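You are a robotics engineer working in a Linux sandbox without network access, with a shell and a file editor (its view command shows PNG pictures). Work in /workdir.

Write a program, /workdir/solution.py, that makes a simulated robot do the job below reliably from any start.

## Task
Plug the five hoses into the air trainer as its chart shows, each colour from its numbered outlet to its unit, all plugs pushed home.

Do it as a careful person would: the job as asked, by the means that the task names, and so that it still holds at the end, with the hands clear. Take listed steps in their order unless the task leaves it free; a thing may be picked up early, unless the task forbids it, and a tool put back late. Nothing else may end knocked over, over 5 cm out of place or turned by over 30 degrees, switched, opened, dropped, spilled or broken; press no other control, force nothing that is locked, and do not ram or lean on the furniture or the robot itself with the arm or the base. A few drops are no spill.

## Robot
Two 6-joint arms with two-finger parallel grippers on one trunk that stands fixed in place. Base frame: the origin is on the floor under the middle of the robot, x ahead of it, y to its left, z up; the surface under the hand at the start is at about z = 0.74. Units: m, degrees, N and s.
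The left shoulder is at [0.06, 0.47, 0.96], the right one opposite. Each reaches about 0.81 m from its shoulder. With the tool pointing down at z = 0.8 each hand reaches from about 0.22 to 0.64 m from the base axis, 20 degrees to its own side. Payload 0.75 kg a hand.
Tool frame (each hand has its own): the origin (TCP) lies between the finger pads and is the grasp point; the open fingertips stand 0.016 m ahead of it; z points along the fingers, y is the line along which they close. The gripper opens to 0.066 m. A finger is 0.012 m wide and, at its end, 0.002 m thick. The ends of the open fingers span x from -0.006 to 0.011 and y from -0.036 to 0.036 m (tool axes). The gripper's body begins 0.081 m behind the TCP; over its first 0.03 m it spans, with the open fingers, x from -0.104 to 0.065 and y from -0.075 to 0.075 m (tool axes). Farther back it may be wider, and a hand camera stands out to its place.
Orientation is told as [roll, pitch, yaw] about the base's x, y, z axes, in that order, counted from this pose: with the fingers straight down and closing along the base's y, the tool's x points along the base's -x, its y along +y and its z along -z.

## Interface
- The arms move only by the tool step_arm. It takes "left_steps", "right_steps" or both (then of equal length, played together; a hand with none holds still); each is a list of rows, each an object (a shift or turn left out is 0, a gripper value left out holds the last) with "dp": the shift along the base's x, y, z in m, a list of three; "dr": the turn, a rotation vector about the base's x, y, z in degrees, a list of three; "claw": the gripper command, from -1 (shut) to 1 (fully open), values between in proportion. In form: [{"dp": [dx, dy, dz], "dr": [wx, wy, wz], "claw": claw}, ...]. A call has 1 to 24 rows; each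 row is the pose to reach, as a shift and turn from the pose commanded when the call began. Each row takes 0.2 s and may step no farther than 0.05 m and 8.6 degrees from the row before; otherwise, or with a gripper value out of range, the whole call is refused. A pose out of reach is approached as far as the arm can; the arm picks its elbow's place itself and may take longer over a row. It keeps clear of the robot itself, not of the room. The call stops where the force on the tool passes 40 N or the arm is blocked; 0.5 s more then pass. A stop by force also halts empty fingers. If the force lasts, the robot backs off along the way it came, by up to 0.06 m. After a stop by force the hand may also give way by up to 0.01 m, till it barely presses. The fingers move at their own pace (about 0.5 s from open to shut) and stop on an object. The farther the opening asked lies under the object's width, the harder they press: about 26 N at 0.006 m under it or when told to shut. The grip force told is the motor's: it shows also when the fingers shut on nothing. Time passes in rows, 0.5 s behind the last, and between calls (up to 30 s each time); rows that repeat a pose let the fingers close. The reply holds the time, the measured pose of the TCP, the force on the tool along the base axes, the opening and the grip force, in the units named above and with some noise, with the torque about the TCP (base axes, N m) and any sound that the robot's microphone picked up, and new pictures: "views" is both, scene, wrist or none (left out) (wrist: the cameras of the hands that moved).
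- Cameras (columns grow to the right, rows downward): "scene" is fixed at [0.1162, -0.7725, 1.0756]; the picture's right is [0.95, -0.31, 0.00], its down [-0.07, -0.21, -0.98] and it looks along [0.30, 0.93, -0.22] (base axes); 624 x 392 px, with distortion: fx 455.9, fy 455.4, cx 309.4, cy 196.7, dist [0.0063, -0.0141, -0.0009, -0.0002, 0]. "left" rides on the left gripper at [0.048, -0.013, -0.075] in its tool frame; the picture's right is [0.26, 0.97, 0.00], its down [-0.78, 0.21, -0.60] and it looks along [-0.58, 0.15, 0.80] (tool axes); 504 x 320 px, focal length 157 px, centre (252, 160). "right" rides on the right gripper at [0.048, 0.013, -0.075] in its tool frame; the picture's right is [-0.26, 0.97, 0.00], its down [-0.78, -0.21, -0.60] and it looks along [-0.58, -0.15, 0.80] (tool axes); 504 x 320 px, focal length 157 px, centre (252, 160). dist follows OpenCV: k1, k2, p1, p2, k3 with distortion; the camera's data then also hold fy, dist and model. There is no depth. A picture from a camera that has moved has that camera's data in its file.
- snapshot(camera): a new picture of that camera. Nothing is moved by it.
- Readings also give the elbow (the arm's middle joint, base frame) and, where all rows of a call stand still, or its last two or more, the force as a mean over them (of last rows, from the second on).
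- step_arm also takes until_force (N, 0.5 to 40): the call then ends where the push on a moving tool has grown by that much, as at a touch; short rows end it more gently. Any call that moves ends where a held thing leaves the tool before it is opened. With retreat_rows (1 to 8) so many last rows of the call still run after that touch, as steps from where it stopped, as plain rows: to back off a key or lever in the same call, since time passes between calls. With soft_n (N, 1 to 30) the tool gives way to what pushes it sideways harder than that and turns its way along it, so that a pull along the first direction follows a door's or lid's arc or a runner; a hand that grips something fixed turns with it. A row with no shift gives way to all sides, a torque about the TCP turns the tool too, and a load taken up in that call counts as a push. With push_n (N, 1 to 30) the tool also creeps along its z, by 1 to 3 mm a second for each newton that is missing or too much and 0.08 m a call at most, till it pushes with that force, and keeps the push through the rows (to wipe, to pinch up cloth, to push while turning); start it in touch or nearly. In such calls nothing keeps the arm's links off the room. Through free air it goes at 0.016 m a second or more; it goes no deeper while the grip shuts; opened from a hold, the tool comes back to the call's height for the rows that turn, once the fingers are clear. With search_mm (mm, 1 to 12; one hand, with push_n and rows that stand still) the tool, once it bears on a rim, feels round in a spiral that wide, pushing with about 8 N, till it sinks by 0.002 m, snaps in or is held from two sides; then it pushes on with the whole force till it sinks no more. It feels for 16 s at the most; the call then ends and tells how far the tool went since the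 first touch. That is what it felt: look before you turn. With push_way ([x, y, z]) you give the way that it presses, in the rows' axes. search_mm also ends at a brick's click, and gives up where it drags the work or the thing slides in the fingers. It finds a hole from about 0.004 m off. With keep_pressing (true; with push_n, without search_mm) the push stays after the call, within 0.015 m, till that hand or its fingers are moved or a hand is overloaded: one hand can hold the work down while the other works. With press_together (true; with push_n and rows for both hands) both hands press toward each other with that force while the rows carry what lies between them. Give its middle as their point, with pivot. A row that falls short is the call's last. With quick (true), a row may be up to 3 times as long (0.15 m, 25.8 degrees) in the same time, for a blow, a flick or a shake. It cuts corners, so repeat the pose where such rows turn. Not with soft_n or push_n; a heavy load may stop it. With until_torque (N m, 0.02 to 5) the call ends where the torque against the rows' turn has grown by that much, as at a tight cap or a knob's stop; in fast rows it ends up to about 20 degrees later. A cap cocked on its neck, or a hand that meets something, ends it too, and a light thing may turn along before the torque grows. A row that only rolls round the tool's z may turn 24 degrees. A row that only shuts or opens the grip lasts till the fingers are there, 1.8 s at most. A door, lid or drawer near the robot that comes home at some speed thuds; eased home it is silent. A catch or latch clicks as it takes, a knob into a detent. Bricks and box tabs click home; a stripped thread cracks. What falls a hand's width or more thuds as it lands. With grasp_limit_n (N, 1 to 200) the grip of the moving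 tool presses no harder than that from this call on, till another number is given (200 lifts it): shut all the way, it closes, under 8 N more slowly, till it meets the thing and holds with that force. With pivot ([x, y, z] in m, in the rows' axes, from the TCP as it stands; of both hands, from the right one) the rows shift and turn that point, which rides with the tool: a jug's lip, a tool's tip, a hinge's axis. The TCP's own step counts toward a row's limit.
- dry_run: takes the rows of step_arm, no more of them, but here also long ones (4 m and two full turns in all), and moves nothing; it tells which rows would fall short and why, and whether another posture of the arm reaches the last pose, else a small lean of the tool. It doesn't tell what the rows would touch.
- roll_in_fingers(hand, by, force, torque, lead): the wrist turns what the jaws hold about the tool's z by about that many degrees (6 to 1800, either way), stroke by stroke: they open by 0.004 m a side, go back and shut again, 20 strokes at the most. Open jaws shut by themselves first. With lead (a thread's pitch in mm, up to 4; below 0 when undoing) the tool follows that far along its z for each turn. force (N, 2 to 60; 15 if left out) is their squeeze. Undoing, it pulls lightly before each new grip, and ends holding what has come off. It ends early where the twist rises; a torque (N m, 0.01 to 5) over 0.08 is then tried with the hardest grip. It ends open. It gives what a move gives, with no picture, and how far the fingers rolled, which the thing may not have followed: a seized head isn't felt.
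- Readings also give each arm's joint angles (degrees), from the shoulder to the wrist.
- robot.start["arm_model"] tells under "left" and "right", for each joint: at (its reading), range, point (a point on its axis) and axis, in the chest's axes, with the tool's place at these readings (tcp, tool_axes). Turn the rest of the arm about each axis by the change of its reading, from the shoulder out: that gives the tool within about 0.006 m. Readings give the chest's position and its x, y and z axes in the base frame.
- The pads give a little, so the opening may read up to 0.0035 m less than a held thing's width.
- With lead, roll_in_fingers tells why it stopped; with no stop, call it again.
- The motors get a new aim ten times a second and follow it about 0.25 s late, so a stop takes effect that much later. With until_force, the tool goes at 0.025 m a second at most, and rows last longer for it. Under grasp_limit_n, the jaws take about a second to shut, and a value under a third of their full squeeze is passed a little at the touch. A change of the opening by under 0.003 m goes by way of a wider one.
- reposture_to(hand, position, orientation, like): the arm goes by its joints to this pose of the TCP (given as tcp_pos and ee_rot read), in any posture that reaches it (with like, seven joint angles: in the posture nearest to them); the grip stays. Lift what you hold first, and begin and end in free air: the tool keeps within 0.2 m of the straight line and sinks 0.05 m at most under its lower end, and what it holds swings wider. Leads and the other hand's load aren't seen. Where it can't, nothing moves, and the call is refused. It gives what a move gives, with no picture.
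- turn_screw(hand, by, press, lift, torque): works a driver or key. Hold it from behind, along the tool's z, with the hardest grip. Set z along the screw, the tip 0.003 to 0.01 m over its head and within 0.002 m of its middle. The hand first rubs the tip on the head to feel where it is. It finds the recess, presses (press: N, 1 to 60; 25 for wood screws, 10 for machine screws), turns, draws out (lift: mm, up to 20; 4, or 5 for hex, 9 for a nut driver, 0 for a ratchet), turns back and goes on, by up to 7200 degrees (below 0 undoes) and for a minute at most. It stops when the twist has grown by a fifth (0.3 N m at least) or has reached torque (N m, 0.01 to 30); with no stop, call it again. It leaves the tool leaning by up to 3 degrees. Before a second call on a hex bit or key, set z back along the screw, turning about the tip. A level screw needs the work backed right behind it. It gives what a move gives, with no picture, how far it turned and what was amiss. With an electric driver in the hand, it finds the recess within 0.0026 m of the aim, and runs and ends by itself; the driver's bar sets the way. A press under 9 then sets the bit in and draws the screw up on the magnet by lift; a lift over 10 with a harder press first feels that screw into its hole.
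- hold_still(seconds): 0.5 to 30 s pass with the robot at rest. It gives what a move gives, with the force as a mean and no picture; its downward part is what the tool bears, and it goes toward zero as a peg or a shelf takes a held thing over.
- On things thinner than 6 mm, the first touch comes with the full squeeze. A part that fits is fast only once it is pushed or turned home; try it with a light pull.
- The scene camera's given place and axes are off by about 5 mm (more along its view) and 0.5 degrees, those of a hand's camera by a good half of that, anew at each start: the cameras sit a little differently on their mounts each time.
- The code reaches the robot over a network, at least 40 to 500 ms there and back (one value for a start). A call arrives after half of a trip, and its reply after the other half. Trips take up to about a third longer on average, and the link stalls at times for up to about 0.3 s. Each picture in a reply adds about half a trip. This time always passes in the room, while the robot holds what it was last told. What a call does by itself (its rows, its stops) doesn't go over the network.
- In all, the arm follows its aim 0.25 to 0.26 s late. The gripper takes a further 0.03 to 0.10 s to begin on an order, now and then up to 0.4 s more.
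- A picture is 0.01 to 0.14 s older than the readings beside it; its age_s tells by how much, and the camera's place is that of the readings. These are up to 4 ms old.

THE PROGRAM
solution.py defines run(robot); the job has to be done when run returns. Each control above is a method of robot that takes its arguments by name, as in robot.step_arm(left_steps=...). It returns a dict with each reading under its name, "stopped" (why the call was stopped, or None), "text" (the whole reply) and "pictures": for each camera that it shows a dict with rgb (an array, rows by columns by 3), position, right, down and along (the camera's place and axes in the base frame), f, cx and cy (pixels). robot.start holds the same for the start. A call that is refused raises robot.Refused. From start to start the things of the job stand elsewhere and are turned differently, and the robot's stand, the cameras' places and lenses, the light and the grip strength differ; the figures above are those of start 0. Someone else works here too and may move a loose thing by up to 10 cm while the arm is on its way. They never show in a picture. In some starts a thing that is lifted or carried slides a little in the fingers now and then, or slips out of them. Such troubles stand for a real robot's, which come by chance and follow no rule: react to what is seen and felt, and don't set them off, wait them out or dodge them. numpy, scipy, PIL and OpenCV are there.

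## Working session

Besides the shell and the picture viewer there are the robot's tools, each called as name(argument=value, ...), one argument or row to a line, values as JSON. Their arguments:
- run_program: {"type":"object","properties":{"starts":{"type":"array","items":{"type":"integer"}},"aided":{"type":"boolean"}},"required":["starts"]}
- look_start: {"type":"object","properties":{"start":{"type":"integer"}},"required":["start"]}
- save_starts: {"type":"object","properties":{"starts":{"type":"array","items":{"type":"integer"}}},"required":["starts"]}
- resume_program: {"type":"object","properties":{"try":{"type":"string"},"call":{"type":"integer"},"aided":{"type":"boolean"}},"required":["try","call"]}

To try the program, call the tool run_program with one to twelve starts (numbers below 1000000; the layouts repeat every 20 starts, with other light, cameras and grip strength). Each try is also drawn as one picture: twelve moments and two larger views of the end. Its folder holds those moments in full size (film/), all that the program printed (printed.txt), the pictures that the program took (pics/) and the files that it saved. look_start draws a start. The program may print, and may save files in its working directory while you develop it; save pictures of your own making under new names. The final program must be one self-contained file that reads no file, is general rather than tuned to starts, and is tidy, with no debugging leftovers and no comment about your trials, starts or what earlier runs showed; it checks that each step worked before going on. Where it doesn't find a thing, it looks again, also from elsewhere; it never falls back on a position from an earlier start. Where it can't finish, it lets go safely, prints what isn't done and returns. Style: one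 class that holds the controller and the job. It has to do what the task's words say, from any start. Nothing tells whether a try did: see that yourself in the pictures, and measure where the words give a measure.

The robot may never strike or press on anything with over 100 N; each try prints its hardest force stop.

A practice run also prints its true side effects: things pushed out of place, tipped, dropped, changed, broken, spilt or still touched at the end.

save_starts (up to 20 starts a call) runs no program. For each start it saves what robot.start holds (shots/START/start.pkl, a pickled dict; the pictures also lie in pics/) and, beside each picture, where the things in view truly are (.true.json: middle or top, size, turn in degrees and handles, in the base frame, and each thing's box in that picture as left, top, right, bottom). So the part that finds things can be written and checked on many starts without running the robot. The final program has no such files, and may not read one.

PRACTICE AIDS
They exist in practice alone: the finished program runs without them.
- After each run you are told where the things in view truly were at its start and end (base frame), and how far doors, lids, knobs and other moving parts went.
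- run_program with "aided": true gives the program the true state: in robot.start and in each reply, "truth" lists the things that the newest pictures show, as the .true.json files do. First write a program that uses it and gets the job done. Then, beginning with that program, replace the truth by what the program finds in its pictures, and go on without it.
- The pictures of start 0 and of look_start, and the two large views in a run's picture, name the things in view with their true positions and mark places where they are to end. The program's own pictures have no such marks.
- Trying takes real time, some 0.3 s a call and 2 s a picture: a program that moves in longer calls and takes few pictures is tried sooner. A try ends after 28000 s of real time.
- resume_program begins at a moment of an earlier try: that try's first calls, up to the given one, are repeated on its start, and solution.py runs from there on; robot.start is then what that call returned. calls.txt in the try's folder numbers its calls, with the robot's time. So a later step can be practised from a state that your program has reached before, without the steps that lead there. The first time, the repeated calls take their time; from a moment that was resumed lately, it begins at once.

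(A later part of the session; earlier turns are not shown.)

```bash
cd /workdir; cat src/60_job.py
```

```text
    # ------------------------------------------------------------------ looking

    def survey(self, first, rise=0.0):
        """Look over the table with both hands, this one first."""
        views = []
        for arm in sorted(self.arms, key=lambda arm: arm is not first):
            self.working = arm
            for x, y, z, tilt in ((-0.085, 0.06, 0.22, 12), (-0.21, 0.07, 0.2, 14), (-0.135, 0.27, 0.17, 30)):
                pose = self.station(arm, x, 0.04 + (y + rise) * arm.side, z + rise, tilt, -20 * arm.side)
                self.move(arm, self.within_reach(arm, pose), self.FULL_OPENING, 0.035)
                views.append(self.look(arm))
            self.park(arm)
            views.append(self.look(arm))
        self.study(views)
        self.log("survey", self.plugged, len(self.plugs), views=self.views, plugs=self.plugs)

    def seek(self, plug):
        """Look from several sides at the place where a plug seems to be hidden."""
        target = np.clip(plug.pose[:3, 3], [-0.2, -0.33, 0], [-0.02, 0.36, 0])
        self.working = arm = self.arm_for(target[1])
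        views = [self.look_at(arm, target, [back, aside * arm.side, 0.1], tilt)
                 for back, aside, tilt in ((-0.07, -0.02, 25), (-0.02, 0.02, 5), (-0.05, 0.07, 20))]
        self.park(arm)
        self.study(self.views + views, [plug.colour])
        self.log("seek", plug.colour, target, views=views, plugs=self.plugs)

    def look_again(self, grip):
        """Look from close by at what is to be taken, and plan the grip on it anew."""
        arm, old = grip.arm, grip.plug
        above = self.backed(grip.pose, self.APPROACH)
        self.move(arm, self.within_reach(arm, self.raised(above, 0.13)), 0.05)
        self.move(arm, self.within_reach(arm, self.raised(above, 0.085)))
        view = self.look(arm)
        self.study(self.views + [view], [old.colour])
        plug = min((plug for plug in self.plugs if plug.colour == old.colour),
                   key=lambda plug: np.linalg.norm((plug.pose - old.pose)[:3, 3]), default=None)
        if grip.pull is None and not (plug and plug.score and np.linalg.norm((plug.pose - old.pose)[:3, 3]) < 0.015):
            body = self.project(view, self.carry(old.pose, np.outer([0, 0.004, 0.008], [1, 0, 0])))
            plug = old if old.score > 0.5 and self.sample(view.shows[old.colour], body).min() > 0.5 else None
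        if plug is None:
            raise RuntimeError(f"the {old.colour} plug isn't where it was seen")
        plug.socket = old.socket
        if grip.pull is None:
            self.log("again", self.show(plug.pose), "%.2f" % plug.score)
            self.refine(plug)
            self.log("refined", self.show(plug.pose), self.truth(plug.pose), view=view, pose=plug.pose)
        new = (self.plan_grip if grip.pull is None else self.plan_tug)(plug, [arm])
        if new is None:
            raise RuntimeError(f"the fingers have no room at the {plug.colour} plug")
        self.log("  grip", getattr(new, "tilt", 0), new.opening, getattr(new, "socket", new.pull), "cost %.1f" % new.cost, new.pose[:3, 3] * 1000)
        return new

    def refine(self, plug):
        """Fit a lying plug's outline in the nearest views that show it well."""
        centre, axis = plug.pose[None, :3, 3], plug.pose[None, :3, 0]
        views = [view for view in self.views if self.likeness(view, plug.colour, centre, axis)[0] > 0.45]
        views = sorted(views, key=lambda view: np.linalg.norm(view.camera[:3, 3] - centre))[:4]
        pose = self.fit_plug([(view, view.camera) for view in views], plug.pose,
                             [0.003, 0.003, 0.002, 0.001, 0.1, 0.15])
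        plug.pose = self.plug_pose(pose[:3, 3], pose[:3, 0])

    def measure_hold(self, arm, colour, hold):
        """See how the plug lies in the fingers, where its hose may have tipped it up."""
        view = self.look(arm)
        holds = np.array([self.nudged(hold, np.radians([0, 0, 0, 0, -rise, 0])) for rise in range(0, 91, 5)])
        poses = view.tool @ holds
        alike = self.likeness(view, colour, poses[:, :3, 3], poses[:, :3, 0])
        if alike.max() > 0.42:
            hold = holds[alike.argmax()]
        seen = self.fit_plug([(view, arm.mount)], hold, [0.001, 0.0004, 0.0004, 0.001, 0.07, 0.02])
        self.log("hold", arm.opening, self.show(view.tool @ hold), self.show(view.tool @ seen), self.truth(view.tool @ seen), view=view, pose=view.tool @ seen)
        return seen

    def measure_hold_at_face(self, arm, hold):
        """The same while the pin stands on the trainer's face, which tells how far ahead it is."""
        view = self.look(arm)
        hold = self.nudged(hold, (0.0008 - self.carry(view.tool @ hold, self.TIP)[0]) * hold[:3, 0])
        seen = self.fit_plug([(view, arm.mount)], hold, [0.0003, 0.0006, 0.002, 0.001, 0.2, 0.05], 20)
        self.log("face", arm.opening, self.show(view.tool @ hold), self.show(view.tool @ seen), self.truth(view.tool @ seen), view=view, pose=view.tool @ seen)
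        return seen

    def seat_depth(self, socket, colour):
        """See how deep a plug of this colour sits in a socket; None if there is none."""
        arm, home = self.arm_for(self.SOCKET_Y[socket]), self.socket_pose(socket)
        centres = home[:3, 3] - np.arange(0, 0.0135, 0.001)[:, None] * home[:3, 0]
        for offset, tilt in (([-0.013, 0, 0.042], 10), ([-0.02, 0.03 * arm.side, 0.06], 15)):
            view = self.look_at(arm, home[:3, 3], offset, tilt)
            alike = self.likeness(view, colour, centres, np.tile(home[:3, 0], (len(centres), 1)))
            if view.located and alike.max() > self.SEEN:
                pose = self.fit_plug([(view, view.camera)], self.frame(np.eye(3), centres[alike.argmax()]),
                                     [0.005, 0.001, 0.0002, 0.001, 0.01, 0.03], 20)
                self.log("seat", socket, colour, "%.2f" % alike.max(), self.show(pose), self.truth(pose), view=view, pose=pose)
                return self.carry(pose, self.TIP)[0]
        self.log("seat", socket, colour, "EMPTY %.2f" % alike.max(), view=view, pose=home)
        return None

    # ----------------------------------------------------------------- handling

    def raised(self, pose, height):
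        """The pose straight above another with the TCP at least this high."""
        return self.nudged(pose, np.array([0, 0, max(height - pose[2, 3], 0)]))

    def backed(self, pose, distance):
        """A pose drawn back along the fingers."""
        return self.nudged(pose, -distance * pose[:3, 2])

    def off_table(self, pose, opening):
        """A pose drawn back just so far that the fingertips clear the table."""
        corners = list(product((-0.006, 0.011), (-opening / 2 - 0.002, opening / 2 + 0.002), [0.016]))
        return self.backed(pose, min(self.carry(pose, corners)[:, 2].min() + 0.0003, 0) / pose[2, 2])

    def close_in(self, arm, pose, opening, narrow, approach=APPROACH):
        """Bring the open fingers down round something, along their own direction."""
        above, near = self.within_reach(arm, self.backed(pose, approach)), self.backed(pose, 0.016)
        if np.linalg.norm((above - self.tool(arm))[:2, 3]) > 0.01:
            self.move(arm, self.within_reach(arm, self.raised(above, 0.085)), opening)
        self.move(arm, above, opening)
        self.move(arm, near, pace=0.012, until_force=self.BUMP)
        self.trim(arm, near, self.PINCH, [0.0012, 0.0012, 0.003], 3)
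        goal = self.off_table(pose, narrow)
        self.move(arm, self.backed(self.off_table(pose, opening), 0.001), pace=0.004)
        self.move(arm, goal, narrow, pace=0.001)
        self.log("  at", self.twist(goal, self.tool(arm))[:3] * 1000, arm.force)
        for _ in range(2):
            if arm.force[2] < 8:
                self.trim(arm, goal, self.PINCH, [0.004, 0.004, 0.0012], 1)
        if arm.force[2] > 8:
            self.bear(arm, self.tool(arm), [0, 0, -1])
        self.log("  at", self.twist(goal, self.tool(arm))[:3] * 1000, arm.force)
        if (self.tool(arm) - goal)[2, 3] > 0.003:
            raise RuntimeError("something lies under the fingertips")

    def shut(self, arm, squeeze=200):
        """Shut the fingers; a stop halts them halfway, so they are then told once more."""
        if self.set_opening(arm, 0, grasp_limit_n=squeeze)["stopped"]:
            self.set_opening(arm, 0)

    @staticmethod
    def check_grip(arm, least=0.011, most=0.0155):
        if not least < arm.opening < most:
            raise RuntimeError(f"the fingers stand {arm.opening:.4f} m apart and have no proper hold")

    def pick_up(self, grip):
        """Take a plug off the table and return its pose in the tool's frame."""
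        arm, pose, lying = grip.arm, grip.pose, grip.plug.pose
        self.close_in(arm, pose, grip.opening, 0.018)
        self.shut(arm)
        self.log("  closed", arm.opening)
        self.check_grip(arm, self.FIRM, 0.0142)
        hold = np.linalg.inv(self.tool(arm)) @ self.raised(lying, self.REST_Z)
        hold = self.frame(Rotation.from_euler("y", np.arctan2(-hold[2, 0], hold[0, 0])).as_matrix(),
                          hold[:3, 3] * [1, 0, 1])
        back = np.array([min(-0.085 - pose[0, 3], -0.012), 0, 0]) - 0.012 * lying[:3, 0] * (pose[0, 3] > -0.17)
        for goal in (self.nudged(pose, [0, 0, 0.012] - 0.012 * lying[:3, 0]),
                     self.raised(self.nudged(pose, back), 0.04), self.raised(self.nudged(pose, back), self.CARRY_Z)):
            self.move(arm, self.within_reach(arm, goal), pace=0.012, until_force=self.BUMP)
        self.check_grip(arm)
        return hold

    def tug(self, grip):
        """Take a hose lightly and draw its plug out to where it can be taken."""
        arm = grip.arm
        self.close_in(arm, grip.pose, grip.opening, 0.013)
        self.shut(arm, 12)
        self.log("  closed", arm.opening)
        self.check_grip(arm, 0.0025, 0.011)
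        lifted = self.nudged(grip.pose, np.array([0, 0, 0.006]))
        self.move(arm, lifted)
        self.move(arm, self.nudged(lifted, grip.pull), pace=0.008, until_force=self.BUMP)
        self.move(arm, self.nudged(lifted, grip.pull + [0, 0, 0.022 - lifted[2, 3], 0, 0, 0]), pace=0.008)
        self.let_go(arm)

    def push_home(self, arm, aim, tip):
        """Push ever harder straight into the socket; return whether the pin went in."""
        depths = [-0.002]
        for force in range(1, 24, 2):
            goal = self.nudged(aim, np.array([np.clip(depths[-1] + 0.0015, 0.001, self.PIN_LENGTH + 0.004), 0, 0]))
            reply = self.bear(arm, goal, [force, 0, 0])
            self.log("    push", force, self.carry(self.tool(arm), tip) * 1000, arm.force, arm.opening, "snap" in reply["text"], reply["stopped"] or "")
            self.check_grip(arm)
            miss = self.carry(self.tool(arm), tip) - self.carry(aim, tip)
            depths.append(miss[0])
            progress = depths[-1] - depths[1]
            if reply["stopped"] or arm.opening < self.FIRM - 0.0003 or miss[0] > self.PIN_LENGTH + 0.004:
                return progress > 0.004
            if "heard: snap" in reply["text"]:
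                self.bear(arm, self.nudged(self.tool(arm), np.array([0.0005, 0, 0])), [force + 1, 0, 0])
                return True
            if force >= 11 and progress < 0.002 or force >= 15 and progress < 0.005:
                return False
            if force <= 5 and miss[0] > 0.0015:
                aim = self.nudged(aim, miss * [0, 0.6, 0.3])
        return True

    def draw_back(self, arm, aim, tip):
        """Ease the push off and draw the pin clear of the socket."""
        for force in (0, -3, -6, -9, -12, -15):
            depth = self.carry(self.tool(arm), tip)[0]
            if force and depth < 0.001:
                break
            self.bear(arm, self.nudged(aim, np.array([depth - 0.003, 0, 0])), [force, 0, 0])
        self.bear(arm, self.nudged(aim, np.array([-0.008, 0, 0])), [0, 0, 0])

    def plug_in(self, grip, hold):
        """Carry a held plug to its socket and push it in; return whether it went in."""
        arm, socket = grip.arm, grip.socket
        strain, lean = self.socket_lean(arm, socket, hold)
        if strain > 6:
            return False

        def aim(depth):
            return self.tool_for(self.socket_pose(socket, depth), hold, lean)

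        self.move(arm, self.within_reach(arm, self.raised(aim(-0.05), self.CARRY_Z)), pace=0.018)
        self.move(arm, self.within_reach(arm, self.raised(aim(-0.016), self.CARRY_Z - 0.01)), pace=0.015)
        self.move(arm, aim(-0.011), pace=0.01)
        self.check_grip(arm)
        hold = self.measure_hold(arm, grip.plug.colour, hold)
        for _ in range(3):
            if arm.opening < self.FIRM or self.strain(arm, aim(self.PIN_LENGTH)) > 9:
                break
            tip = self.carry(hold, self.TIP)
            self.move(arm, aim(-0.005), pace=0.005)
            self.trim(arm, aim(-0.002), tip, [0.0012, 0.0007, 0.0007])
            self.log("  aimed", lean, (self.carry(self.tool(arm), tip) - self.carry(aim(0), tip)) * 1000, arm.force)
            at_face = aim(0)
            self.unchecked[socket] = grip.plug.colour
            if self.push_home(arm, at_face, tip):
                self.bear(arm, self.tool(arm), [2, 0, 0])
                self.let_go(arm)
                return True
            self.bear(arm, self.tool(arm), [3, 0, 0])
            hold = self.measure_hold_at_face(arm, hold)
            self.draw_back(arm, at_face, tip)
        return False

    def push_again(self, socket, depth):
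        """Take hold of a plug that stands out of its socket and push it home."""
        pose, arm = self.socket_pose(socket, depth), self.arm_for(self.SOCKET_Y[socket])
        hold = self.hold_for(min((26, 33, 20), key=lambda tilt: self.socket_strain(arm, socket, tilt)))
        self.close_in(arm, self.tool_for(pose, hold, self.socket_lean(arm, socket, hold)[1]), 0.024, 0.02, 0.03)
        self.shut(arm)
        self.check_grip(arm)
        for force in range(5, 20, 2):
            reply = self.bear(arm, self.nudged(self.tool(arm), np.array([0.0005, 0, 0])), [force, 0, 0])
            self.log("    repush", force, self.tool(arm)[:3, 3] * 1000, arm.force, arm.opening, "snap" in reply["text"], reply["stopped"] or "")
            if reply["stopped"] or "heard: snap" in reply["text"] or force > 13 and arm.force[0] < -20:
                break
        self.bear(arm, self.tool(arm), [2, 0, 0])
        self.let_go(arm)

    def secure(self, socket, colour):
        """Look at a socket and push its plug till it is seen to be home; return whether it is."""
        for slack in (0.0009, 0.0014, 0.002):
            depth = self.seat_depth(socket, colour)
            if depth is None:
                self.plugged.pop(socket, None)
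                return False
            self.plugged[socket] = colour
            if depth > self.PIN_LENGTH - slack:
                return True
            self.log("PUSH AGAIN", socket, depth)
            try:
                self.push_again(socket, depth)
            except self.troubles:
                self.log("TROUBLE", "in push again")
                self.recover(self.working)
        return False

    def lay_down(self, grip, hold):
        """Lay a held plug where it can be taken better."""
        arm = grip.arm
        here = self.tool(arm)
        here = self.nudged(here, np.array([min(-0.06 - here[0, 3], 0), 0, 0]))
        self.move(arm, self.within_reach(arm, self.raised(here, self.CARRY_Z)), pace=0.012)
        place, lean = self.resting_place(grip, hold)
        self.log("lay", self.show(place), lean)
        pose = self.nudged(self.tool_for(place, hold, lean), np.array([0, 0, 0.004]))
        self.move(arm, self.within_reach(arm, self.raised(pose, self.CARRY_Z)), pace=0.018)
        self.move(arm, pose, pace=0.012)
        self.let_go(arm)

    def let_go(self, arm):
        """Open the fingers a little and draw them up, clear of plugs and hoses."""
        self.set_opening(arm, max(arm.opening + 0.005, 0.023))
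        pose = self.tool(arm)
        if pose[2, 3] > 0.04:
            pose = self.nudged(pose, 0.02 * self.unit(-pose[:3, 2] * [0.3, 1, 1]))
        else:
            pose = self.backed(pose, self.APPROACH)
        self.move(arm, self.within_reach(arm, pose), pace=0.008)
        self.move(arm, self.within_reach(arm, self.raised(self.nudged(pose, np.array([-0.01, 0, 0])), 0.1)))

    def recover(self, arm):
        """After a failed step, put down whatever the hand holds and raise it."""
        pose = self.tool(arm)
        with suppress(*self.troubles):
            if 0.003 < arm.opening < 0.017 and pose[2, 3] > 0.035:
                pose = self.nudged(pose, np.array([min(-0.11 - pose[0, 3], 0), 0, 0]))
                for goal in (pose, self.nudged(pose, np.array([0, 0, 0.032 - pose[2, 3]]))):
                    self.move(arm, self.within_reach(arm, goal), pace=0.012)
        for _ in range(3):
            with suppress(*self.troubles):
                if self.tool(arm)[2, 3] < 0.09 or arm.opening < 0.017:
                    self.let_go(arm)

    # ------------------------------------------------------------------ the job

    def check_sockets(self):
        """Make sure of the sockets at which something may have changed."""
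        for socket in sorted(self.unchecked):
            self.take_turn(self.arm_for(self.SOCKET_Y[socket]))
            self.home[socket] = self.secure(socket, self.unchecked[socket])
            del self.unchecked[socket]

    def take_turn(self, arm):
        """Make room for an arm by parking the one that worked last."""
        if arm is not self.working:
            self.park(self.working)
        self.working = arm

    def next_grip(self):
        """Look, if need be also from elsewhere, till a plug or a hose can be taken; None if none can."""
        for rise in (0.0, 0.04, -0.02):
            self.survey(self.working, rise)
            grip = self.choose()
            wanted = [grip.plug.colour, *self.plugged.values()] if grip else self.COLOURS
            for plug in [plug for plug in self.plugs if plug.score < 0.4 and plug.colour in wanted]:
                self.seek(plug)
                grip = self.choose()
            if grip:
                return grip
            self.misses.clear()
        return None

    def handle(self, grip):
        """Bring one plug into its socket, or a step nearer to it."""
        self.working = grip.arm
        self.log("TAKE", grip.plug.colour, grip.plug.socket, getattr(grip, "socket", "tug"), grip.arm.name)
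        try:
            grip = self.look_again(grip)
            if grip.pull is not None:
                self.tug(grip)
                return
            hold = self.pick_up(grip)
        finally:
            self.misses.append((grip.plug.colour, grip.pose[:3, 3]))
        if grip.socket is None or not self.plug_in(grip, hold):
            self.lay_down(grip, hold)

    def work(self):
        """Plug in one plug after the other, and look at them all once more at the end."""
        for _ in range(self.ROUNDS):
            try:
                self.check_sockets()
                if len(self.plugged) == len(self.SOCKET_Y):
                    self.unchecked = dict(self.plugged)
                    self.check_sockets()
                    if len(self.plugged) == len(self.SOCKET_Y) and not self.unchecked:
                        return
                elif grip := self.next_grip():
                    self.handle(grip)
                else:
                    return
            except self.troubles as trouble:
                self.log("TROUBLE", trouble)
                self.recover(self.working)

    def run(self):
        try:
            self.get_ready()
        except self.troubles as trouble:
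            print(f"Not done: no hose is plugged in, because {trouble}.")
            return
        self.work()
        with suppress(*self.troubles):
            self.park(self.working)
        undone = [colour for colour, sockets in self.chart.items() if not all(map(self.home.get, sockets))]
        print(f"Not done: not home at both ends: {', '.join(undone)}." if undone else "All ten plugs are home.")
```

```bash
cd /workdir; cat src/20_loc.py src/25_gp.py src/30_move.py; cat devwrap.py
```

```text
    # ----------------------------------------------------------------- cameras

    def finger_outlines(self, view, mount):
        """The corners of the fingers' parts in a picture."""
        return [self.project(view, (np.array(part) / 1000 + [0, view.opening / 2, 0]) * [1, side, 1], mount)
                for side in (-1, 1) for part in self.FINGER]

    def finger_mask(self, view, mount):
        mask = np.zeros(view.image.shape[:2], np.uint8)
        for corners in self.finger_outlines(view, mount):
            cv2.fillConvexPoly(mask, cv2.convexHull((corners * 16).astype(np.int32)), 1, shift=4)
        return mask

    def find_edges(self, view, pixels, normals, tints, reach):
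        """Offset along each normal at which its tint drops most, and the contrast there."""
        offsets = np.arange(-reach - 1.5, reach + 1.6, 0.5)
        colours = self.sample(view.image, pixels[:, None] + normals[:, None] * offsets[:, None])
        profile = (colours * tints[:, None]).sum(-1) / (colours.mean((1, 2))[:, None] + 10)
        drop = -ndimage.gaussian_filter1d(profile, 1.2, axis=1, order=1, mode="nearest")[:, 2:-2]
        offsets = offsets[3:-3]
        left, middle, right = drop[:, :-2], drop[:, 1:-1], drop[:, 2:]
        peaks = np.where((middle >= left) & (middle > right), middle, 0)
        best = np.arange(len(pixels)), np.argmax(peaks * np.exp(-0.5 * (offsets / reach) ** 2), 1)
        bend = np.maximum(2 * middle[best] - left[best] - right[best], 1e-9)
        return offsets[best[1]] + 0.25 * np.clip((right[best] - left[best]) / bend, -1, 1), 4 * peaks[best]

    def calibrate_mount(self, arm, views):
        """Find the camera's true place on the hand from the fingers' outlines."""
        spread = np.r_[np.full(3, 0.002), np.full(3, 0.003)]
        outlines = []
        for view in views:
            dark = cv2.GaussianBlur(view.image.max(2), (0, 0), 0.8)
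            expected = self.finger_mask(view, arm.mount) > 0
            level = (np.median(dark[expected]) + np.median(dark[~expected])) / 2
            solid = ndimage.binary_fill_holes(ndimage.binary_opening(dark < level))
            near = ndimage.distance_transform_edt(~expected) < 25
            rim = solid & ~ndimage.binary_erosion(solid) & near
            rows, columns = (index[::3] + 6 for index in np.nonzero(rim[6:-6, 6:-6]))
            slope = np.stack(np.gradient(ndimage.gaussian_filter(solid * 1.0, 1.5))[::-1], -1)
            pixels, normals = np.c_[columns, rows], -self.unit(slope[rows, columns])
            offset, _ = self.find_edges(view, pixels, normals, np.full((len(rows), 3), -1.0), 2.0)
            outlines.append(pixels + normals * offset[:, None])

        def misfit(change):
            mount = self.nudged(arm.mount, change)
            return np.concatenate([
                np.min([self.hull_distance(pixels, part) for part in self.finger_outlines(view, mount)], 0)
                for view, pixels in zip(views, outlines)])

        change = np.zeros(6)
        for scale in np.geomspace(10, 0.3, 16):
            miss, slope = self.slopes(misfit, change, 1e-6)
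            weighted = slope.T / (scale ** 2 + miss ** 2) / (1 + (miss / (4 * scale)) ** 2) / 9
            change -= np.linalg.solve(weighted @ slope + np.diag(spread ** -2),
                                      weighted @ miss + change / spread ** 2)
        if np.sum(np.abs(miss) < 0.6) < 130 * len(views):
            return False
        arm.mount = self.nudged(arm.mount, change)
        return True

    # ------------------------------------------------- locating at the trainer

    def trainer_edges(self):
        """Points on the trainer's printed edges, with outward normals and the tint that drops there."""
        bright, yellow, grey = np.full(3, 1 / 3), np.array([0.7, 0.7, -1.4]), np.array([0.6, -1.5, 0.0])
        rows = []

        def line(x, start, end, tint, depth, spacing):
            start, end = np.array(start), np.array(end)
            count = max(1, round(np.linalg.norm(end - start) / spacing))
            along = self.unit(end - start)
            for share in (np.arange(count) + 0.8) / (count + 0.6):
                rows.append([x, *(start + share * (end - start)), 0, along[1], -along[0], *tint, depth])

        def box(x, y0, y1, z0, z1, *look):
            corners = [(y0, z0), (y1, z0), (y1, z1), (y0, z1)]
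            for start, end in zip(corners, corners[1:] + corners[:1]):
                line(x, start, end, *look)

        for index, y in enumerate(self.SOCKET_Y):
            for radius, count, tint in ((0.00933, 20, yellow), (0.00303, 10, -bright)):
                for angle in np.arange(count) * 2 * np.pi / count:
                    out = np.array([0, np.cos(angle), np.sin(angle)])
                    rows.append([*([0, y, self.SOCKET_Z] + radius * out), *out, *tint, 0.003])
            if index in self.OUTLETS:
                box(0, y - 0.01124, y + 0.01124, 0.0657, 0.0881, bright, 0.002, 0.0045)
            else:
                line(0, (y - 0.0295, 0.0693), (y + 0.0295, 0.0693), 2 * bright, 0.002, 0.0045)
                line(0, (y + 0.0295, 0.0866), (y - 0.0295, 0.0866), 2 * bright, 0.002, 0.0045)
        for z in self.CHART_ROWS_Z:
            box(self.CHART_X, -0.02, 0.1025, z - 0.00465, z + 0.00465, [-0.2, -0.2, -0.6], 0.0045, 0.008)
        box(self.CHART_X, -0.1722, 0.2381, 0.12585, 0.3462, bright, 0.004, 0.01)
        line(0.0008, (-0.276, 0), (0.345, 0), grey, 0.004, 0.008)
        rows = np.array(rows)
        return Record(points=rows[:, :3], normals=rows[:, 3:6], tints=rows[:, 6:9], depths=rows[:, 9:])

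    def visible_edges(self, view, camera):
        """Which of the trainer's edge points are neither behind the fingers nor the valves."""
        points, eye = self.edges.points, camera[:3, 3]
        over_valves = eye[2] + (points[:, 2] - eye[2]) * (0.02 - eye[0]) / (points[:, 0] - eye[0]) > 0.115
        return (self.sample(view.clear, self.project(view, points, camera)) > 0.99) & (
            over_valves | (points[:, 0] < 0.01))

    def search_trainer(self, view, tool, covariance):
        """A rough correction of the tool's pose that lays the trainer over the picture."""
        edges = self.edges
        points, tints = edges.points[::3], edges.tints[::3]
        across = (edges.normals * edges.depths)[::3]
        precision = np.linalg.inv(covariance)

        def score(changes):
            poses = np.tile(tool, (len(changes), 1, 1))
            poses[:, :3, :3] = Rotation.from_rotvec(changes[:, 3:]).as_matrix() @ tool[:3, :3]
            poses[:, :3, 3] += changes[:, :3]
            inner, outer = (self.project(view, points + s * across, poses @ view.arm.mount) for s in (-1, 1))
            inside, outside = self.sample(view.image, inner), self.sample(view.image, outer)
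            contrast = ((inside - outside) * tints).sum(-1) / ((inside + outside).mean(-1) / 2 + 10)
            seen = self.sample(view.clear, inner) * self.sample(view.clear, outer)
            surprise = ((changes @ precision) * changes).sum(1)
            return (np.clip(contrast / 0.4, -0.5, 1) * seen).sum(1) - 0.3 * surprise

        return self.best_guess(score, np.zeros(6), 2 * covariance, 9000 if covariance[1, 1] > 1e-4 else 1500, 10)

    def fit_trainer(self, view, tool, covariance, change):
        """Refine a correction of the tool's pose on the trainer's edges."""
        edges, precision = self.edges, np.linalg.inv(covariance)
        for reach in (4.0, 3.0, 2.5, 2.0, 1.5, 1.5):
            camera = self.nudged(tool, change) @ view.arm.mount
            use = np.flatnonzero(self.visible_edges(view, camera))
            if len(use) < 20:
                return None
            points = edges.points[use]
            pixels, slope = self.slopes(
                lambda c: self.project(view, points, self.nudged(tool, c) @ view.arm.mount), change, 1e-6)
            along, out = (self.project(view, points + 1e-4 * way, camera) - pixels
                          for way in (np.cross(edges.normals[use], [1, 0, 0]), edges.normals[use]))
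            normals = self.unit(along)[:, ::-1] * [1, -1]
            size = (normals * out).sum(1) * edges.depths[use, 0] / 1e-4
            normals *= np.sign(size)[:, None]
            offset, contrast = self.find_edges(view, pixels, normals, edges.tints[use], reach)
            trust = np.clip((contrast - 0.05) / 0.15, 0, 1) * np.clip(np.abs(size) / 2, 0, 1) ** 2
            slope = (slope * normals[:, :, None]).sum(1)
            wanted = offset + slope @ change
            for scale in (reach, reach / 2, reach / 3):
                miss = wanted - slope @ change
                weighted = slope.T * trust / (1 + (miss / scale) ** 2) ** 2 / 0.6 ** 2
                change = np.linalg.solve(weighted @ slope + precision, weighted @ wanted)
        matched = (np.abs(wanted - slope @ change) < 0.7) & (contrast > 0.1)
        return Record(change=change, information=weighted @ slope, pull=weighted @ wanted,
                      matched=int(matched.sum()), share=matched.mean())

    # ---------------------------------------------- correcting the pose readings

    def posture(self, arm, joints):
        """What the error of a pose reading depends on: joint offsets, sag and the arm's stand."""
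        pose, jacobian = self.forward(arm, joints)
        pose = self.base @ pose
        jacobian = np.kron(np.eye(2), self.base[:3, :3]) @ jacobian
        stand = np.eye(6)
        stand[:3, 3:] = np.cross(np.eye(3), pose[:3, 3]).T
        basis = np.hstack([jacobian * [0.008, 0.003, 0.005, 0.03, 0.025, 0.045],
                           jacobian[:, 1:3] * jacobian[2, 1:3] * 0.005,
                           stand * [0.007, 0.007, 0.005, 0.003, 0.003, 0.02],
                           np.vstack([np.zeros((3, 3)), pose[:3, :3]]) * 0.002])
        return Record(joints=joints, pose=pose, basis=basis)

    @staticmethod
    def error_covariance(these, those):
        """How the reading errors of two lists of postures go together."""
        apart = ((np.array([p.joints for p in these])[:, None] - [p.joints for p in those]) ** 2).sum(-1)
        alike = np.exp(-apart / 2) + 0.3 * np.exp(-apart / 0.05)
        return (np.vstack([p.basis for p in these]) @ np.vstack([p.basis for p in those]).T
                + np.kron(alike, np.diag([0.0004 ** 2] * 3 + [0.0016 ** 2] * 3)))

    def learn_error(self, arm, posture, error, information):
        """Add a measured reading error to the arm's Gaussian-process model."""
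        posture.error = error
        posture.noise = np.linalg.inv(information + np.eye(6)) + np.diag([1e-4 ** 2] * 3 + [7e-4 ** 2] * 3)
        arm.fixes = arm.fixes[:6] + arm.fixes[6:][-30:] + [posture]
        gram = self.error_covariance(arm.fixes, arm.fixes)
        for index, fix in enumerate(arm.fixes):
            gram[6 * index:6 * index + 6, 6 * index:6 * index + 6] += fix.noise
        arm.gram = gram
        arm.weights = np.linalg.solve(gram, np.concatenate([fix.error for fix in arm.fixes]))

    def expected_error(self, arm, posture):
        return self.error_covariance([posture], arm.fixes) @ arm.weights if arm.fixes else np.zeros(6)

    def tool(self, arm, joints=None):
        """The tool's true pose in the trainer's frame."""
        posture = self.posture(arm, arm.joints if joints is None else joints)
        return self.nudged(posture.pose, self.expected_error(arm, posture))

    def joints_for(self, arm, pose, joints, rounds=3):
        """Joint angles near the given ones that truly put the tool at a pose; None if out of reach."""
        for _ in range(rounds):
            aim = self.forward(arm, joints)[0] @ np.linalg.inv(self.tool(arm, joints)) @ pose
            joints, reached = self.inverse(arm, aim, joints)
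        return joints if reached else None

    def posture_for(self, arm, pose):
        """Joint angles for a pose with the elbow up and the wrist bent down; None if there are none."""
        joints, reached = self.inverse(arm, np.linalg.inv(self.base) @ pose, arm.home_joints)
        if not reached:
            return None
        if joints[4] < 0:
            joints = joints * [1, 1, 1, 1, -1, 1] + [0, 0, 0, np.pi, 0, np.pi]
        joints = self.joints_for(arm, pose, (joints + np.pi) % (2 * np.pi) - np.pi, 2)
        if joints is None or joints[4] < 0.12 or joints[2] < 0.35:
            return None
        return joints if np.all((joints > arm.limits[:, 0] + 0.1) & (joints < arm.limits[:, 1] - 0.04)) else None

    def locate(self, view):
        """Give a view its true camera pose, and learn from it."""
        arm = view.arm
        posture = self.posture(arm, view.joints)
        covariance = self.error_covariance([posture], [posture])
        if arm.fixes:
            shared = self.error_covariance([posture], arm.fixes)
            covariance = covariance - shared @ np.linalg.solve(arm.gram, shared.T)
        covariance = covariance + covariance.T + np.diag([3e-4 ** 2] * 3 + [1.5e-3 ** 2] * 3)
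        tool = self.tool(arm, view.joints)
        unsure = np.trace(covariance[:3, :3]) > 0.002 ** 2 or np.trace(covariance[3:, 3:]) > 0.012 ** 2
        fit = self.fit_trainer(view, tool, covariance,
                               self.search_trainer(view, tool, covariance) if unsure else np.zeros(6))
        view.located = fit is not None and fit.matched >= (100 if unsure else 30) and fit.share > 0.45
        if view.located:
            change = np.linalg.solve(fit.information + 0.01 * np.linalg.inv(covariance), fit.pull)
            self.learn_error(arm, posture, self.twist(posture.pose, self.nudged(tool, change)), fit.information)
        view.tool = self.tool(arm, view.joints)
        view.camera = view.tool @ arm.mount
        return view

    def photograph(self, arm):
        picture = self.robot.snapshot(camera=arm.name)["pictures"][arm.name]
        view = Record(arm=arm, image=picture["rgb"].astype(np.float32), focal=picture["f"],
                      centre=np.array([picture["cx"], picture["cy"]]) - 0.5,
                      joints=arm.joints, opening=arm.opening)
        free = 1 - self.finger_mask(view, arm.mount)
        view.unhidden, view.clear = (
            cv2.erode(free, np.ones((size, size)), borderValue=0).astype(np.float32) for size in (3, 7))
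        return view

    def look(self, arm):
        view = self.locate(self.photograph(arm))
        self.classify(view)
        return view
    # ------------------------------------------------------------------ moving

    def send(self, arm, commands, opening=None, **options):
        """Run one call whose rows are these commanded joint angles."""
        start = self.forward(arm, arm.joints + arm.lead)[0]
        rows = []
        for joints in commands:
            change = self.twist(start, self.forward(arm, joints)[0])
            rows.append({"dp": change[:3].tolist(), "dr": np.degrees(change[3:]).tolist()})
            if opening is not None:
                rows[-1]["claw"] = float(np.clip(2 * opening / self.FULL_OPENING - 1, -1, 1))
        reply = self.robot.step_arm(**{arm.name + "_steps": rows}, **options)
        self.note_readings(arm, reply)
        arm.lead = np.zeros(6) if reply["stopped"] else commands[-1] - arm.joints
        if "heard: pop" in reply["text"]:
            self.unchecked.update(self.plugged)
        return reply

    def stiction(self, arm, joints):
        """How far each joint's command must lead before the joint gives way."""
        reach = np.linalg.norm(self.forward(arm, joints)[0][:2, 3] - arm.points[0, :2])
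        return np.radians([0.16, 0.08 + 1.42 * reach, 0.34, 0.11, 0.09, 0.11])

    def follow(self, arm, path, opening=None, **options):
        """Go through free air along joint angles, leading each joint by its stiction."""
        commands, before, lead = [], arm.joints, arm.lead
        for joints in path:
            step = joints - before
            lead = np.where(np.abs(step) > 4e-4, np.sign(step) * self.stiction(arm, joints), lead)
            commands.append(joints + lead)
            before = joints
        commands.append(commands[-1])
        for first in range(0, len(commands), 24):
            reply = self.send(arm, commands[first:first + 24], opening, **options)
            if reply["stopped"]:
                return reply
        band = self.stiction(arm, arm.joints)
        slid = (arm.joints - (before - step)) * np.sign(step) > np.radians([0.06, 0.06, 0.12, 0.2, 0.15, 0.2])
        arm.lead = np.where(slid, lead, np.clip(arm.lead, -0.9 * band, 0.9 * band))
        return reply

    def trim(self, arm, goal, point, slack, tries=6):
        """Creep until a point that rides with the tool is within slack (x, y, z) of its goal."""
        for _ in range(tries):
            tool = self.tool(arm)
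            miss = np.r_[self.carry(goal, point) - self.carry(tool, point), self.twist(tool, goal)[3:]]
            if np.linalg.norm(miss[:3] / slack) < 1:
                return True
            jacobian = self.jacobian_at(arm, arm.joints, tool[:3, :3] @ point)
            if np.linalg.norm(miss[:3]) < 0.003:
                jacobian[:, 1] = 0
            weights = 1 / np.r_[slack, np.full(3, 0.06)]
            step = np.linalg.lstsq(np.vstack([jacobian * weights[:, None], np.eye(6) / 0.05]),
                                   np.r_[miss * weights, np.zeros(6)], rcond=None)[0]
            self.follow(arm, [arm.joints + 0.85 * step])
        return False

    def jacobian_at(self, arm, joints, offset):
        """The Jacobian, in the trainer's axes, of a point at this offset from the TCP."""
        jacobian = np.kron(np.eye(2), self.base[:3, :3]) @ self.forward(arm, joints)[1]
        jacobian[:3] += np.cross(jacobian[3:].T, offset).T
        return jacobian

    def bear(self, arm, goal, force, **options):
        """In contact: make for a pose so that the fingertips would push there with this force."""
        joints = self.joints_for(arm, goal, arm.joints)
        if joints is None:
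            raise RuntimeError(f"the {arm.name} hand can't reach its goal")
        torques = self.jacobian_at(arm, joints, 0.013 * goal[:3, 2])[:3].T @ force
        start = arm.joints + arm.lead
        end = (joints + torques / self.STIFFNESS
               + self.stiction(arm, joints) * np.clip((joints - arm.joints) / 0.001, -1, 1))
        count = 2 + int(np.abs(end - start).max() / 0.02)
        return self.send(arm, list(np.linspace(start, end, count + 1)[1:]) + [end] * 2, **options)

    def move(self, arm, goal, opening=None, pace=0.03, **options):
        """Take the tool along a straight line to a pose."""
        start, first = self.tool(arm), arm.joints
        last = self.posture_for(arm, goal)
        if last is None:
            raise RuntimeError(f"the {arm.name} hand can't reach its goal")
        count = 1 + int(max(np.linalg.norm(goal[:3, 3] - start[:3, 3]) / pace, np.linalg.norm(last - first) / 0.09,
                            np.linalg.norm(self.twist(start, goal)[3:]) / 0.08))
        path = []
        for share in np.arange(1, count) / count:
            share -= 0.04 * np.sin(2 * np.pi * share)
            blend = first + share * (last - first)
            pose = self.frame(self.tool(arm, blend)[:3, :3], start[:3, 3] + share * (goal - start)[:3, 3])
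            joints = self.joints_for(arm, pose, blend, 1)
            path.append(blend if joints is None else joints)
        stopped = self.follow(arm, path + [last], opening, **options)["stopped"]
        if stopped:
            raise RuntimeError(f"the {arm.name} hand was stopped: {stopped}")

    def set_opening(self, arm, opening, **options):
        return self.send(arm, [arm.joints + arm.lead] * 2, opening, **options)

    @classmethod
    def attitude(cls, tilt, heading=0.0, lean=0.0):
        """Tool axes with the fingers tilted forward, leaning sideways and headed (degrees)."""
        return Rotation.from_euler("yxz", [-tilt, lean, heading], degrees=True).as_matrix() @ cls.TOOL_DOWN



# ---- development only
import pickle as _pickle, traceback as _tb, time as _time
class _Logged:
    def __init__(s, robot):
        s._r = robot; s.start = robot.start; s.Refused = robot.Refused; s.log = [0]; s.out = open('calls.pkl', 'wb'); _pickle.dump(('start', {}, robot.start), s.out); s.last = robot.start; s.notes = []; s.truth = []; s.t = 0; s.views = {}; s.troubles = 0; s.takes = []
    def __getattr__(s, name):
        def call(**k):
            o = getattr(s._r, name)(**k); s.log.append(0); _pickle.dump((name, k, o), s.out); s.last = o; s.t = o.get('t', s.t)
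            if o.get('pictures'): s.truth = o.get('truth', [])
            x = [l for l in o['text'].split('\n') if l.startswith('heard') and l != 'heard: snap']
            if x: print(len(s.log) - 1, x, file=_F)
            return o
        return call
_F = None
def _log(self, *a, view=None, pose=None, views=None, plugs=None):
    r = self.robot; print(len(r.log) - 1, *a, file=_F, flush=True)
    if a[0] in ('TROUBLE',): r.troubles += 1
    if a[0] == 'TAKE':
        r.takes.append(len(self.plugged))
        if r.takes[-9:].count(r.takes[-1]) == 9: raise KeyError('dev stop')
    if view is not None: r.notes.append((a[0], view.index, [pose]))
    for v in views or []: r.notes.append((a[0], v.index, [p.pose for p in plugs]))
def _show(self, T):
    return '(%.1f %.1f %.1f h%.0f p%.0f)' % (*T[:3, 3] * 1000, np.degrees(np.arctan2(T[1, 0], T[0, 0])), np.degrees(np.arcsin(T[2, 0])))
def _origin(self):
    b = self.base[:3, 3]; return np.array([round(b[0] / .05) * .05, round((b[1] - .003) / .05) * .05 + .003, -.74])
def _truth(self, T):
    P = [t for t in self.robot.truth if 'plug' in t['name']]
    if not P: return ''
    t = min(P, key=lambda t: np.linalg.norm(_origin(self) + t['centre'] - T[:3, 3]))
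    return 'true(%.1f %.1f %.1f h%.0f p%.0f)' % (*(_origin(self) + t['centre'] - .002 * T[:3, 0]) * 1000, t['yaw'] + 90, t['tilt'] - 90)
_photo = HosePlugger.photograph
def _photograph(self, arm):
    v = _photo(self, arm); v.index = len(self.robot.log) - 1; return v
_loc = HosePlugger.locate
def _locate(self, v):
    _loc(self, v)
    self.robot.views[v.index] = dict(hand=v.arm.name, focal=v.focal, centre=v.centre, opening=v.opening, camera=v.camera, tool=v.tool, mount=v.arm.mount, located=v.located, origin=_origin(self), plugged=dict(self.plugged))
    if not v.located: _log(self, 'not located')
    return v
HosePlugger.log = _log; HosePlugger.show = _show; HosePlugger.truth = _truth; HosePlugger.photograph = _photograph; HosePlugger.locate = _locate
def run(robot):
    global _F
    np.set_printoptions(precision=2, suppress=True, linewidth=200)
    _F = open('dev.txt', 'w'); r = _Logged(robot); t0 = _time.time(); s = HosePlugger(r)
    try:
        s.run()
    except Exception:
        print(_tb.format_exc()); print(_tb.format_exc(), file=_F)
    finally:
        print('plugged', len(s.plugged), 'troubles', getattr(r, 'troubles', 0) if 'troubles' in vars(r) else 0, 'real %.0f cpu %.0f mem %d' % (_time.time() - t0, _time.process_time(), __import__('resource').getrusage(0).ru_maxrss / 1024))
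        _F.close(); r.out.close(); _pickle.dump((None, r.notes, r.views), open('log.pkl', 'wb'))
```

```bash
cd /workdir; for f in edit.py top.py pl2.py pl3.py cr2.py ord.sh db.sh db.py dbs.py sm.sh cov3.py; do echo "=== $f"; cat $f; done
```

```text
=== edit.py
def sub(p,*pairs):
    p='/workdir/'+p;t=open(p).read()
    for a,b in zip(pairs[::2],pairs[1::2]):
        assert t.count(a)==1,(p,t.count(a),a);t=t.replace(a,b)
    open(p,'w').write(t)
def method(name,text):
    "replace a method (with decorators) anywhere in src"
    import glob,re
    for p in glob.glob('/workdir/src/*.py'):
        t=open(p).read();m=re.search(r'(    @\w+\n)?    def %s\(.*?(?=\n\n    (def|@|#)|\n*\Z)'%name,t,re.S)
        if m:
            open(p,'w').write((t[:m.start()]+text.strip('\n')+t[m.end():]).replace('\n\n\n\n','\n\n'));return
    raise KeyError(name)
=== top.py
"top.py run:survey[:k] ... -> top-down pictures of survey views (k = view numbers, default fused)"
from dev import *
def surveys(r):
    S=[n[1] for n in r.notes if n[0]=='survey'];k=6 if '/017_' in r.dir else 8;return [S[i:i+k] for i in range(0,len(S),k)]
G=np.mgrid[.03:-.29:-.0012,.44:-.32:-.0012,.02:1][...,0].transpose(1,2,0)
def fused(r,I):
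    acc=0;W=0
    for i in I:
        v=r.view(i);p=r.s.project(v,G);w=r.s.sample(v.clear,p)/np.linalg.norm(G-v.camera[:3,3],axis=2)**60*1e-30
        im=r.s.sample(v.image,p);im=im*(130/np.median(im[(w>0)&(G[...,0]<0)].mean(1)));acc=acc+im*w[...,None];W=W+w
    return (acc/(W[...,None]+1e-300)).clip(0,255).astype('u1')
if __name__=='__main__':
    ims=[];L=[];R={}
    for a in sys.argv[2:]:
        n,k,*ks=a.split(':');r=R.get(n) or R.setdefault(n,Run(sys.argv[1]+'_start'+n));I=[s for s in surveys(r) if s[0]<=int(k)][-1]
        for j in (ks[0] if ks else '01'): ims.append(r.draw(I[int(j)],(),(0,0,504,230),1.4));L.append('%s %d'%(n,I[int(j)]))
    mosaic(ims,2,'tmp/m.png',1,L)
=== pl2.py
"pl2.py RUN start:call[:views] -> study + choose offline, overlay"
from det2 import *
def controller(r):
    s=H(Record(start=r.log[0][2],Refused=KeyError));s.base[:3,3]=list(r.views.values())[-1]['origin'];s.log=lambda *a,**k:print('  ',*a) if VERB else None
    s.show=lambda T:'(%.0f %.0f %.0f h%.0f)'%(*T[:3,3]*1000,np.degrees(np.arctan2(T[1,0],T[0,0])));s.truth=lambda T:''
    s.chart=dict(green=[0,3],red=[1,5],blue=[2,6],yellow=[4,8],black=[7,9]);r.s=s;return s
VERB=os.environ.get('V')
def drawgrip(r,v,im,g,S=1.4):
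    s=r.s;im=np.ascontiguousarray(im[::-1,::-1]);f=lambda p:tuple(np.clip((s.project(v,np.array([p]))[0]+.5)*S,-9999,9999).astype(int))
    for sg in(-1,1): cv2.line(im,f(s.carry(g.pose,[-.003,sg*g.opening/2,.012])),f(s.carry(g.pose,[.009,sg*g.opening/2,.012])),(255,128,0),2)
    if g.pull is not None: cv2.arrowedLine(im,f(s.carry(g.pose,s.PINCH)),f(s.carry(g.pose,s.PINCH)+g.pull[:3]),(255,128,0),2)
    return np.ascontiguousarray(im[::-1,::-1])
if __name__=='__main__':
  np.set_printoptions(precision=2);ims=[];L=[];R={}
  for a in sys.argv[2:]:
    n,k,ks=(a+':').split(':')[:3]
    if n not in R: R={n:Run(sys.argv[1]+'_start'+n)};controller(R[n])
    r=R[n];s=r.s;I=[x for x in surveys(r) if x[0]<=int(k)][-1];V=[r.view(i) for i in I];s.plugged=V[0].plugged
    t0=time.time();s.study(V);t1=time.time();g=s.choose()
    print(a,'%.1fs %.1fs'%(t1-t0,time.time()-t1),g and (g.plug.colour,g.plug.socket,g.arm.name,'cost %.1f'%g.cost,getattr(g,'socket','tug'),s.show(g.plug.pose),g.pull is not None and g.pull[[0,1,5]]))
    for j in ks:
        im=overlay(r,V[int(j)],s.plugs,{c:h[:,:3] for c,h in s.hoses.items()});ims.append(drawgrip(r,V[int(j)],im,g) if g else im);L.append('%s %d'%(n,I[int(j)]))
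  if ims: mosaic(ims,2,'tmp/m.png',1,L)
=== pl3.py
"all surveys of runs: detection error, lengths, plan"
from pl2 import *
for n in sys.argv[1:]:
    n,*lim=n.split(':');r=Run(n);s=controller(r);out=[];Ln=[];last=None
    for I in surveys(r)[:int(lim[0]) if lim else 99]:
        if r.views[I[0]]['plugged']==last and not lim: continue
        V=[r.view(i) for i in I];s.plugged=last=V[0].plugged;s.study(V);g=s.choose();T=truths(r,I);Ln+=[len(h)-1 for h in s.hoses.values()]
        bad=['%s(%.2f d%.0f)'%(p.colour,p.score,d) for p in s.plugs for d in [min([np.linalg.norm(p.pose[:3,3]+.002*p.pose[:3,0]-t[1]) for t in T if t[0]==p.colour],default=1)*1000] if d>7 or p.score<.3]
        out.append('%d:%s%s'%(I[0],g and '%s%d%s %.1f'%(g.plug.colour,g.plug.socket,'-TUG' if g.pull is not None else '-relay' if g.socket is None else '',g.cost),' !'+','.join(bad) if bad else ''))
    print(n,np.percentile(Ln,[5,25,50,75,95])*7.5,'; '.join(out),flush=True)
=== cr2.py
from cr1 import *
def cross(A,B):
    a,b=np.diff(A[:,:3],axis=0)[:,None],np.diff(B[:,:3],axis=0);w=B[:-1,:3]-A[:-1,None,:3];t=np.cross(a,b)[...,2]+1e-15
    u,v=np.cross(w,b)[...,2]/t,np.cross(w,a)[...,2]/t
    for i,j in np.argwhere((u>=0)&(u<1)&(v>=0)&(v<1)): yield i,A[i]+u[i,j]*(A[i+1]-A[i]),B[j]+v[i,j]*(B[j+1]-B[j])
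for d in '021_start20 021_start21 020_start1 021_start22 019_start2 021_start23 021_start24 020_start4 019_start6 020_start8 020_start10 021_start33 019_start13 019_start14 020_start15 021_start37 020_start17'.split():
    r=Run(d);s=controller(r);V=[r.view(i) for i in surveys(r)[0]];s.study(V);out=[]
    for a,b in combinations(s.hoses,2):
        for i,p,q in cross(s.hoses[a],s.hoses[b]):
            P=np.array([[*p[:2],max(p[2],q[2],.0095)]]);w=[s.sample(v.clear,s.project(v,P))[0]/np.linalg.norm(v.camera[:3,3]-P)**2 for v in V]
            e=np.average([s.sample(v.shows[a]-v.shows[b],s.project(v,P))[0] for v in V],weights=w)
            out.append('%s/%s dz%.0f ds%.2f e%.2f'%(a[:3],b[:3],(p-q)[2]*1000,(p-q)[3],e))
    print(int(d[9:])%20,'; '.join(out),flush=True)
=== ord.sh
(python pl4.py 020_start1 020_start4 020_start8 020_start10 020_start11 020_start15 020_start16 020_start17 020_start18 020_start19 > tmp/a.txt 2>&1 & sleep 2; python pl4.py 019_start2 019_start5 019_start6 019_start7 019_start9 019_start12 019_start13 019_start14 017_start0 017_start3 > tmp/b.txt 2>&1; wait); cat tmp/a.txt tmp/b.txt | cut -c10-
=== db.sh
python db.py $1 0 $2 & sleep 3; python db.py $1 1 $2; wait
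=== db.py
"db.py out part [cases.pkl]: detection benchmark (part 0/1); without cases it scans all surveys"
from pl2 import *
part=int(sys.argv[2]);runs=sorted(os.path.basename(os.path.dirname(p)) for p in glob.glob('runs/0*/log.pkl') if p>'runs/019');C=len(sys.argv)>3 and pickle.load(open(sys.argv[3],'rb'));out=[]
for n in runs[part::2]:
    if C and not any(c[0]==n for c in C): continue
    r=Run(n);s=controller(r);seen=set()
    for I in surveys(r):
        pl=r.views[I[0]]['plugged'];T=truths(r,I);cols=[]
        for c in s.COLOURS:
            P=[t[1] for t in T if t[0]==c];key=(c,len(pl)//2,*np.sort(np.ravel(P)*100).round())
            if (C and (n,I[0],c) in C) or (not C and P and key not in seen and not all(k in pl for k in s.chart[c])): cols.append(c);seen.add(key)
        if not cols: continue
        s.plugged=pl;s.plugs=[];s.study([r.view(i) for i in I],cols)
        for c in cols: out.append((n,I[0],c,[t[1:] for t in T if t[0]==c],[(p.pose,p.score) for p in s.plugs if p.colour==c]))
    del r
pickle.dump(out,open('tmp/%s%d.pkl'%(sys.argv[1],part),'wb'))
=== dbs.py
import pickle,sys,numpy as np
D=sum((pickle.load(open('tmp/%s%d.pkl'%(sys.argv[1],i),'rb')) for i in (0,1)),[]);hard=set();S=[];out=[]
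for n,i,c,T,P in D:
    for t in T:
        d,sc,ang=min([(np.linalg.norm(p[:3,3]+.002*p[:3,0]-t[0]),sc,np.degrees(np.arctan2(p[1,0],p[0,0]))-t[1]) for p,sc in P],default=(1,0,0));ang=abs((ang+90)%180-90)
        ok=d<.008 and sc>0 and ang<25;S.append((ok,sc*ok,min(d,.008)*1000))
        if not ok or sc<.55: hard.add((n,i,c))
        if not ok: out.append('%s:%d %s %s s%.2f d%.0f a%.0f'%(n[1:3]+'_'+n[9:],i,c,(t[0]*1000).round().astype(int),sc,d*1000,ang))
S=np.array(S);print(len(S),'missed',(S[:,0]==0).sum(),'score<.4',(S[:,1]<.4).sum(),'mean',S.mean(0).round(3),'hard',len(hard))
if len(sys.argv)>2: print('; '.join(out))
if len(sys.argv)>3: pickle.dump(hard,open(sys.argv[3],'wb'))
=== sm.sh
#!/bin/sh
# sm.sh RUN : one-line story per try
for d in /workdir/runs/$1*; do echo "$(basename $d): $(grep -E 'TAKE|TROUBLE|PUSH AGAIN|EMPTY|seek|Error|heard|not located| lay ' $d/dev.txt | sed -E 's/^([0-9]+) TAKE (\w+) ([0-9]) ([0-9]) .*/\2\3/; s/^([0-9]+) TAKE (\w+) ([0-9]) (\w+) .*/\1:\2\3-\4/; s/^[0-9]+ lay .*/lay/; s/(0\.0[0-9]{3})[0-9]+/\1/' | tr '\n' ';')"; done
=== cov3.py
from pl2 import *
r=Run(sys.argv[1]);s=controller(r);I=surveys(r)[0];V={r.views[i]['hand']:r.view(i) for i in I}
G=np.mgrid[-.02:-.33:-.04,.42:-.31:-.04,.01:1][...,0].transpose(1,2,0)
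def cov(ST):
    n=0;st=[]
    for a in s.arms:
        a.mount=V[a.name].mount
        for x,y,z,t,h,near in ST:
            p=s.station(a,x,.04+y*a.side,z,t,h*a.side,near);st.append(s.strain(a,p));p=s.within_reach(a,p);v=V[a.name]
            n=n+(s.sample(v.clear,s.project(v,G,p@a.mount))>.9)*(np.linalg.norm(G-(p@a.mount)[:3,3],axis=2)<.5)
    print(np.round(st,1));print('\n'.join(''.join(map(str,row)) for row in n))
A=[(-.085,.06,.22,12,-20,.05),(-.21,.07,.2,14,-20,.05),(-.135,.27,.17,30,-20,.05),(-.15,.28,.23,-2,-20,.29)]
cov(A)
cov(A[:3]+[(-.15,.28,.23,-2,-65,.29)])
cov(A+[(-.2,.14,.17,0,-70,.05)])
cov(A+[(-.2,.16,.17,-5,-55,.05)])
```

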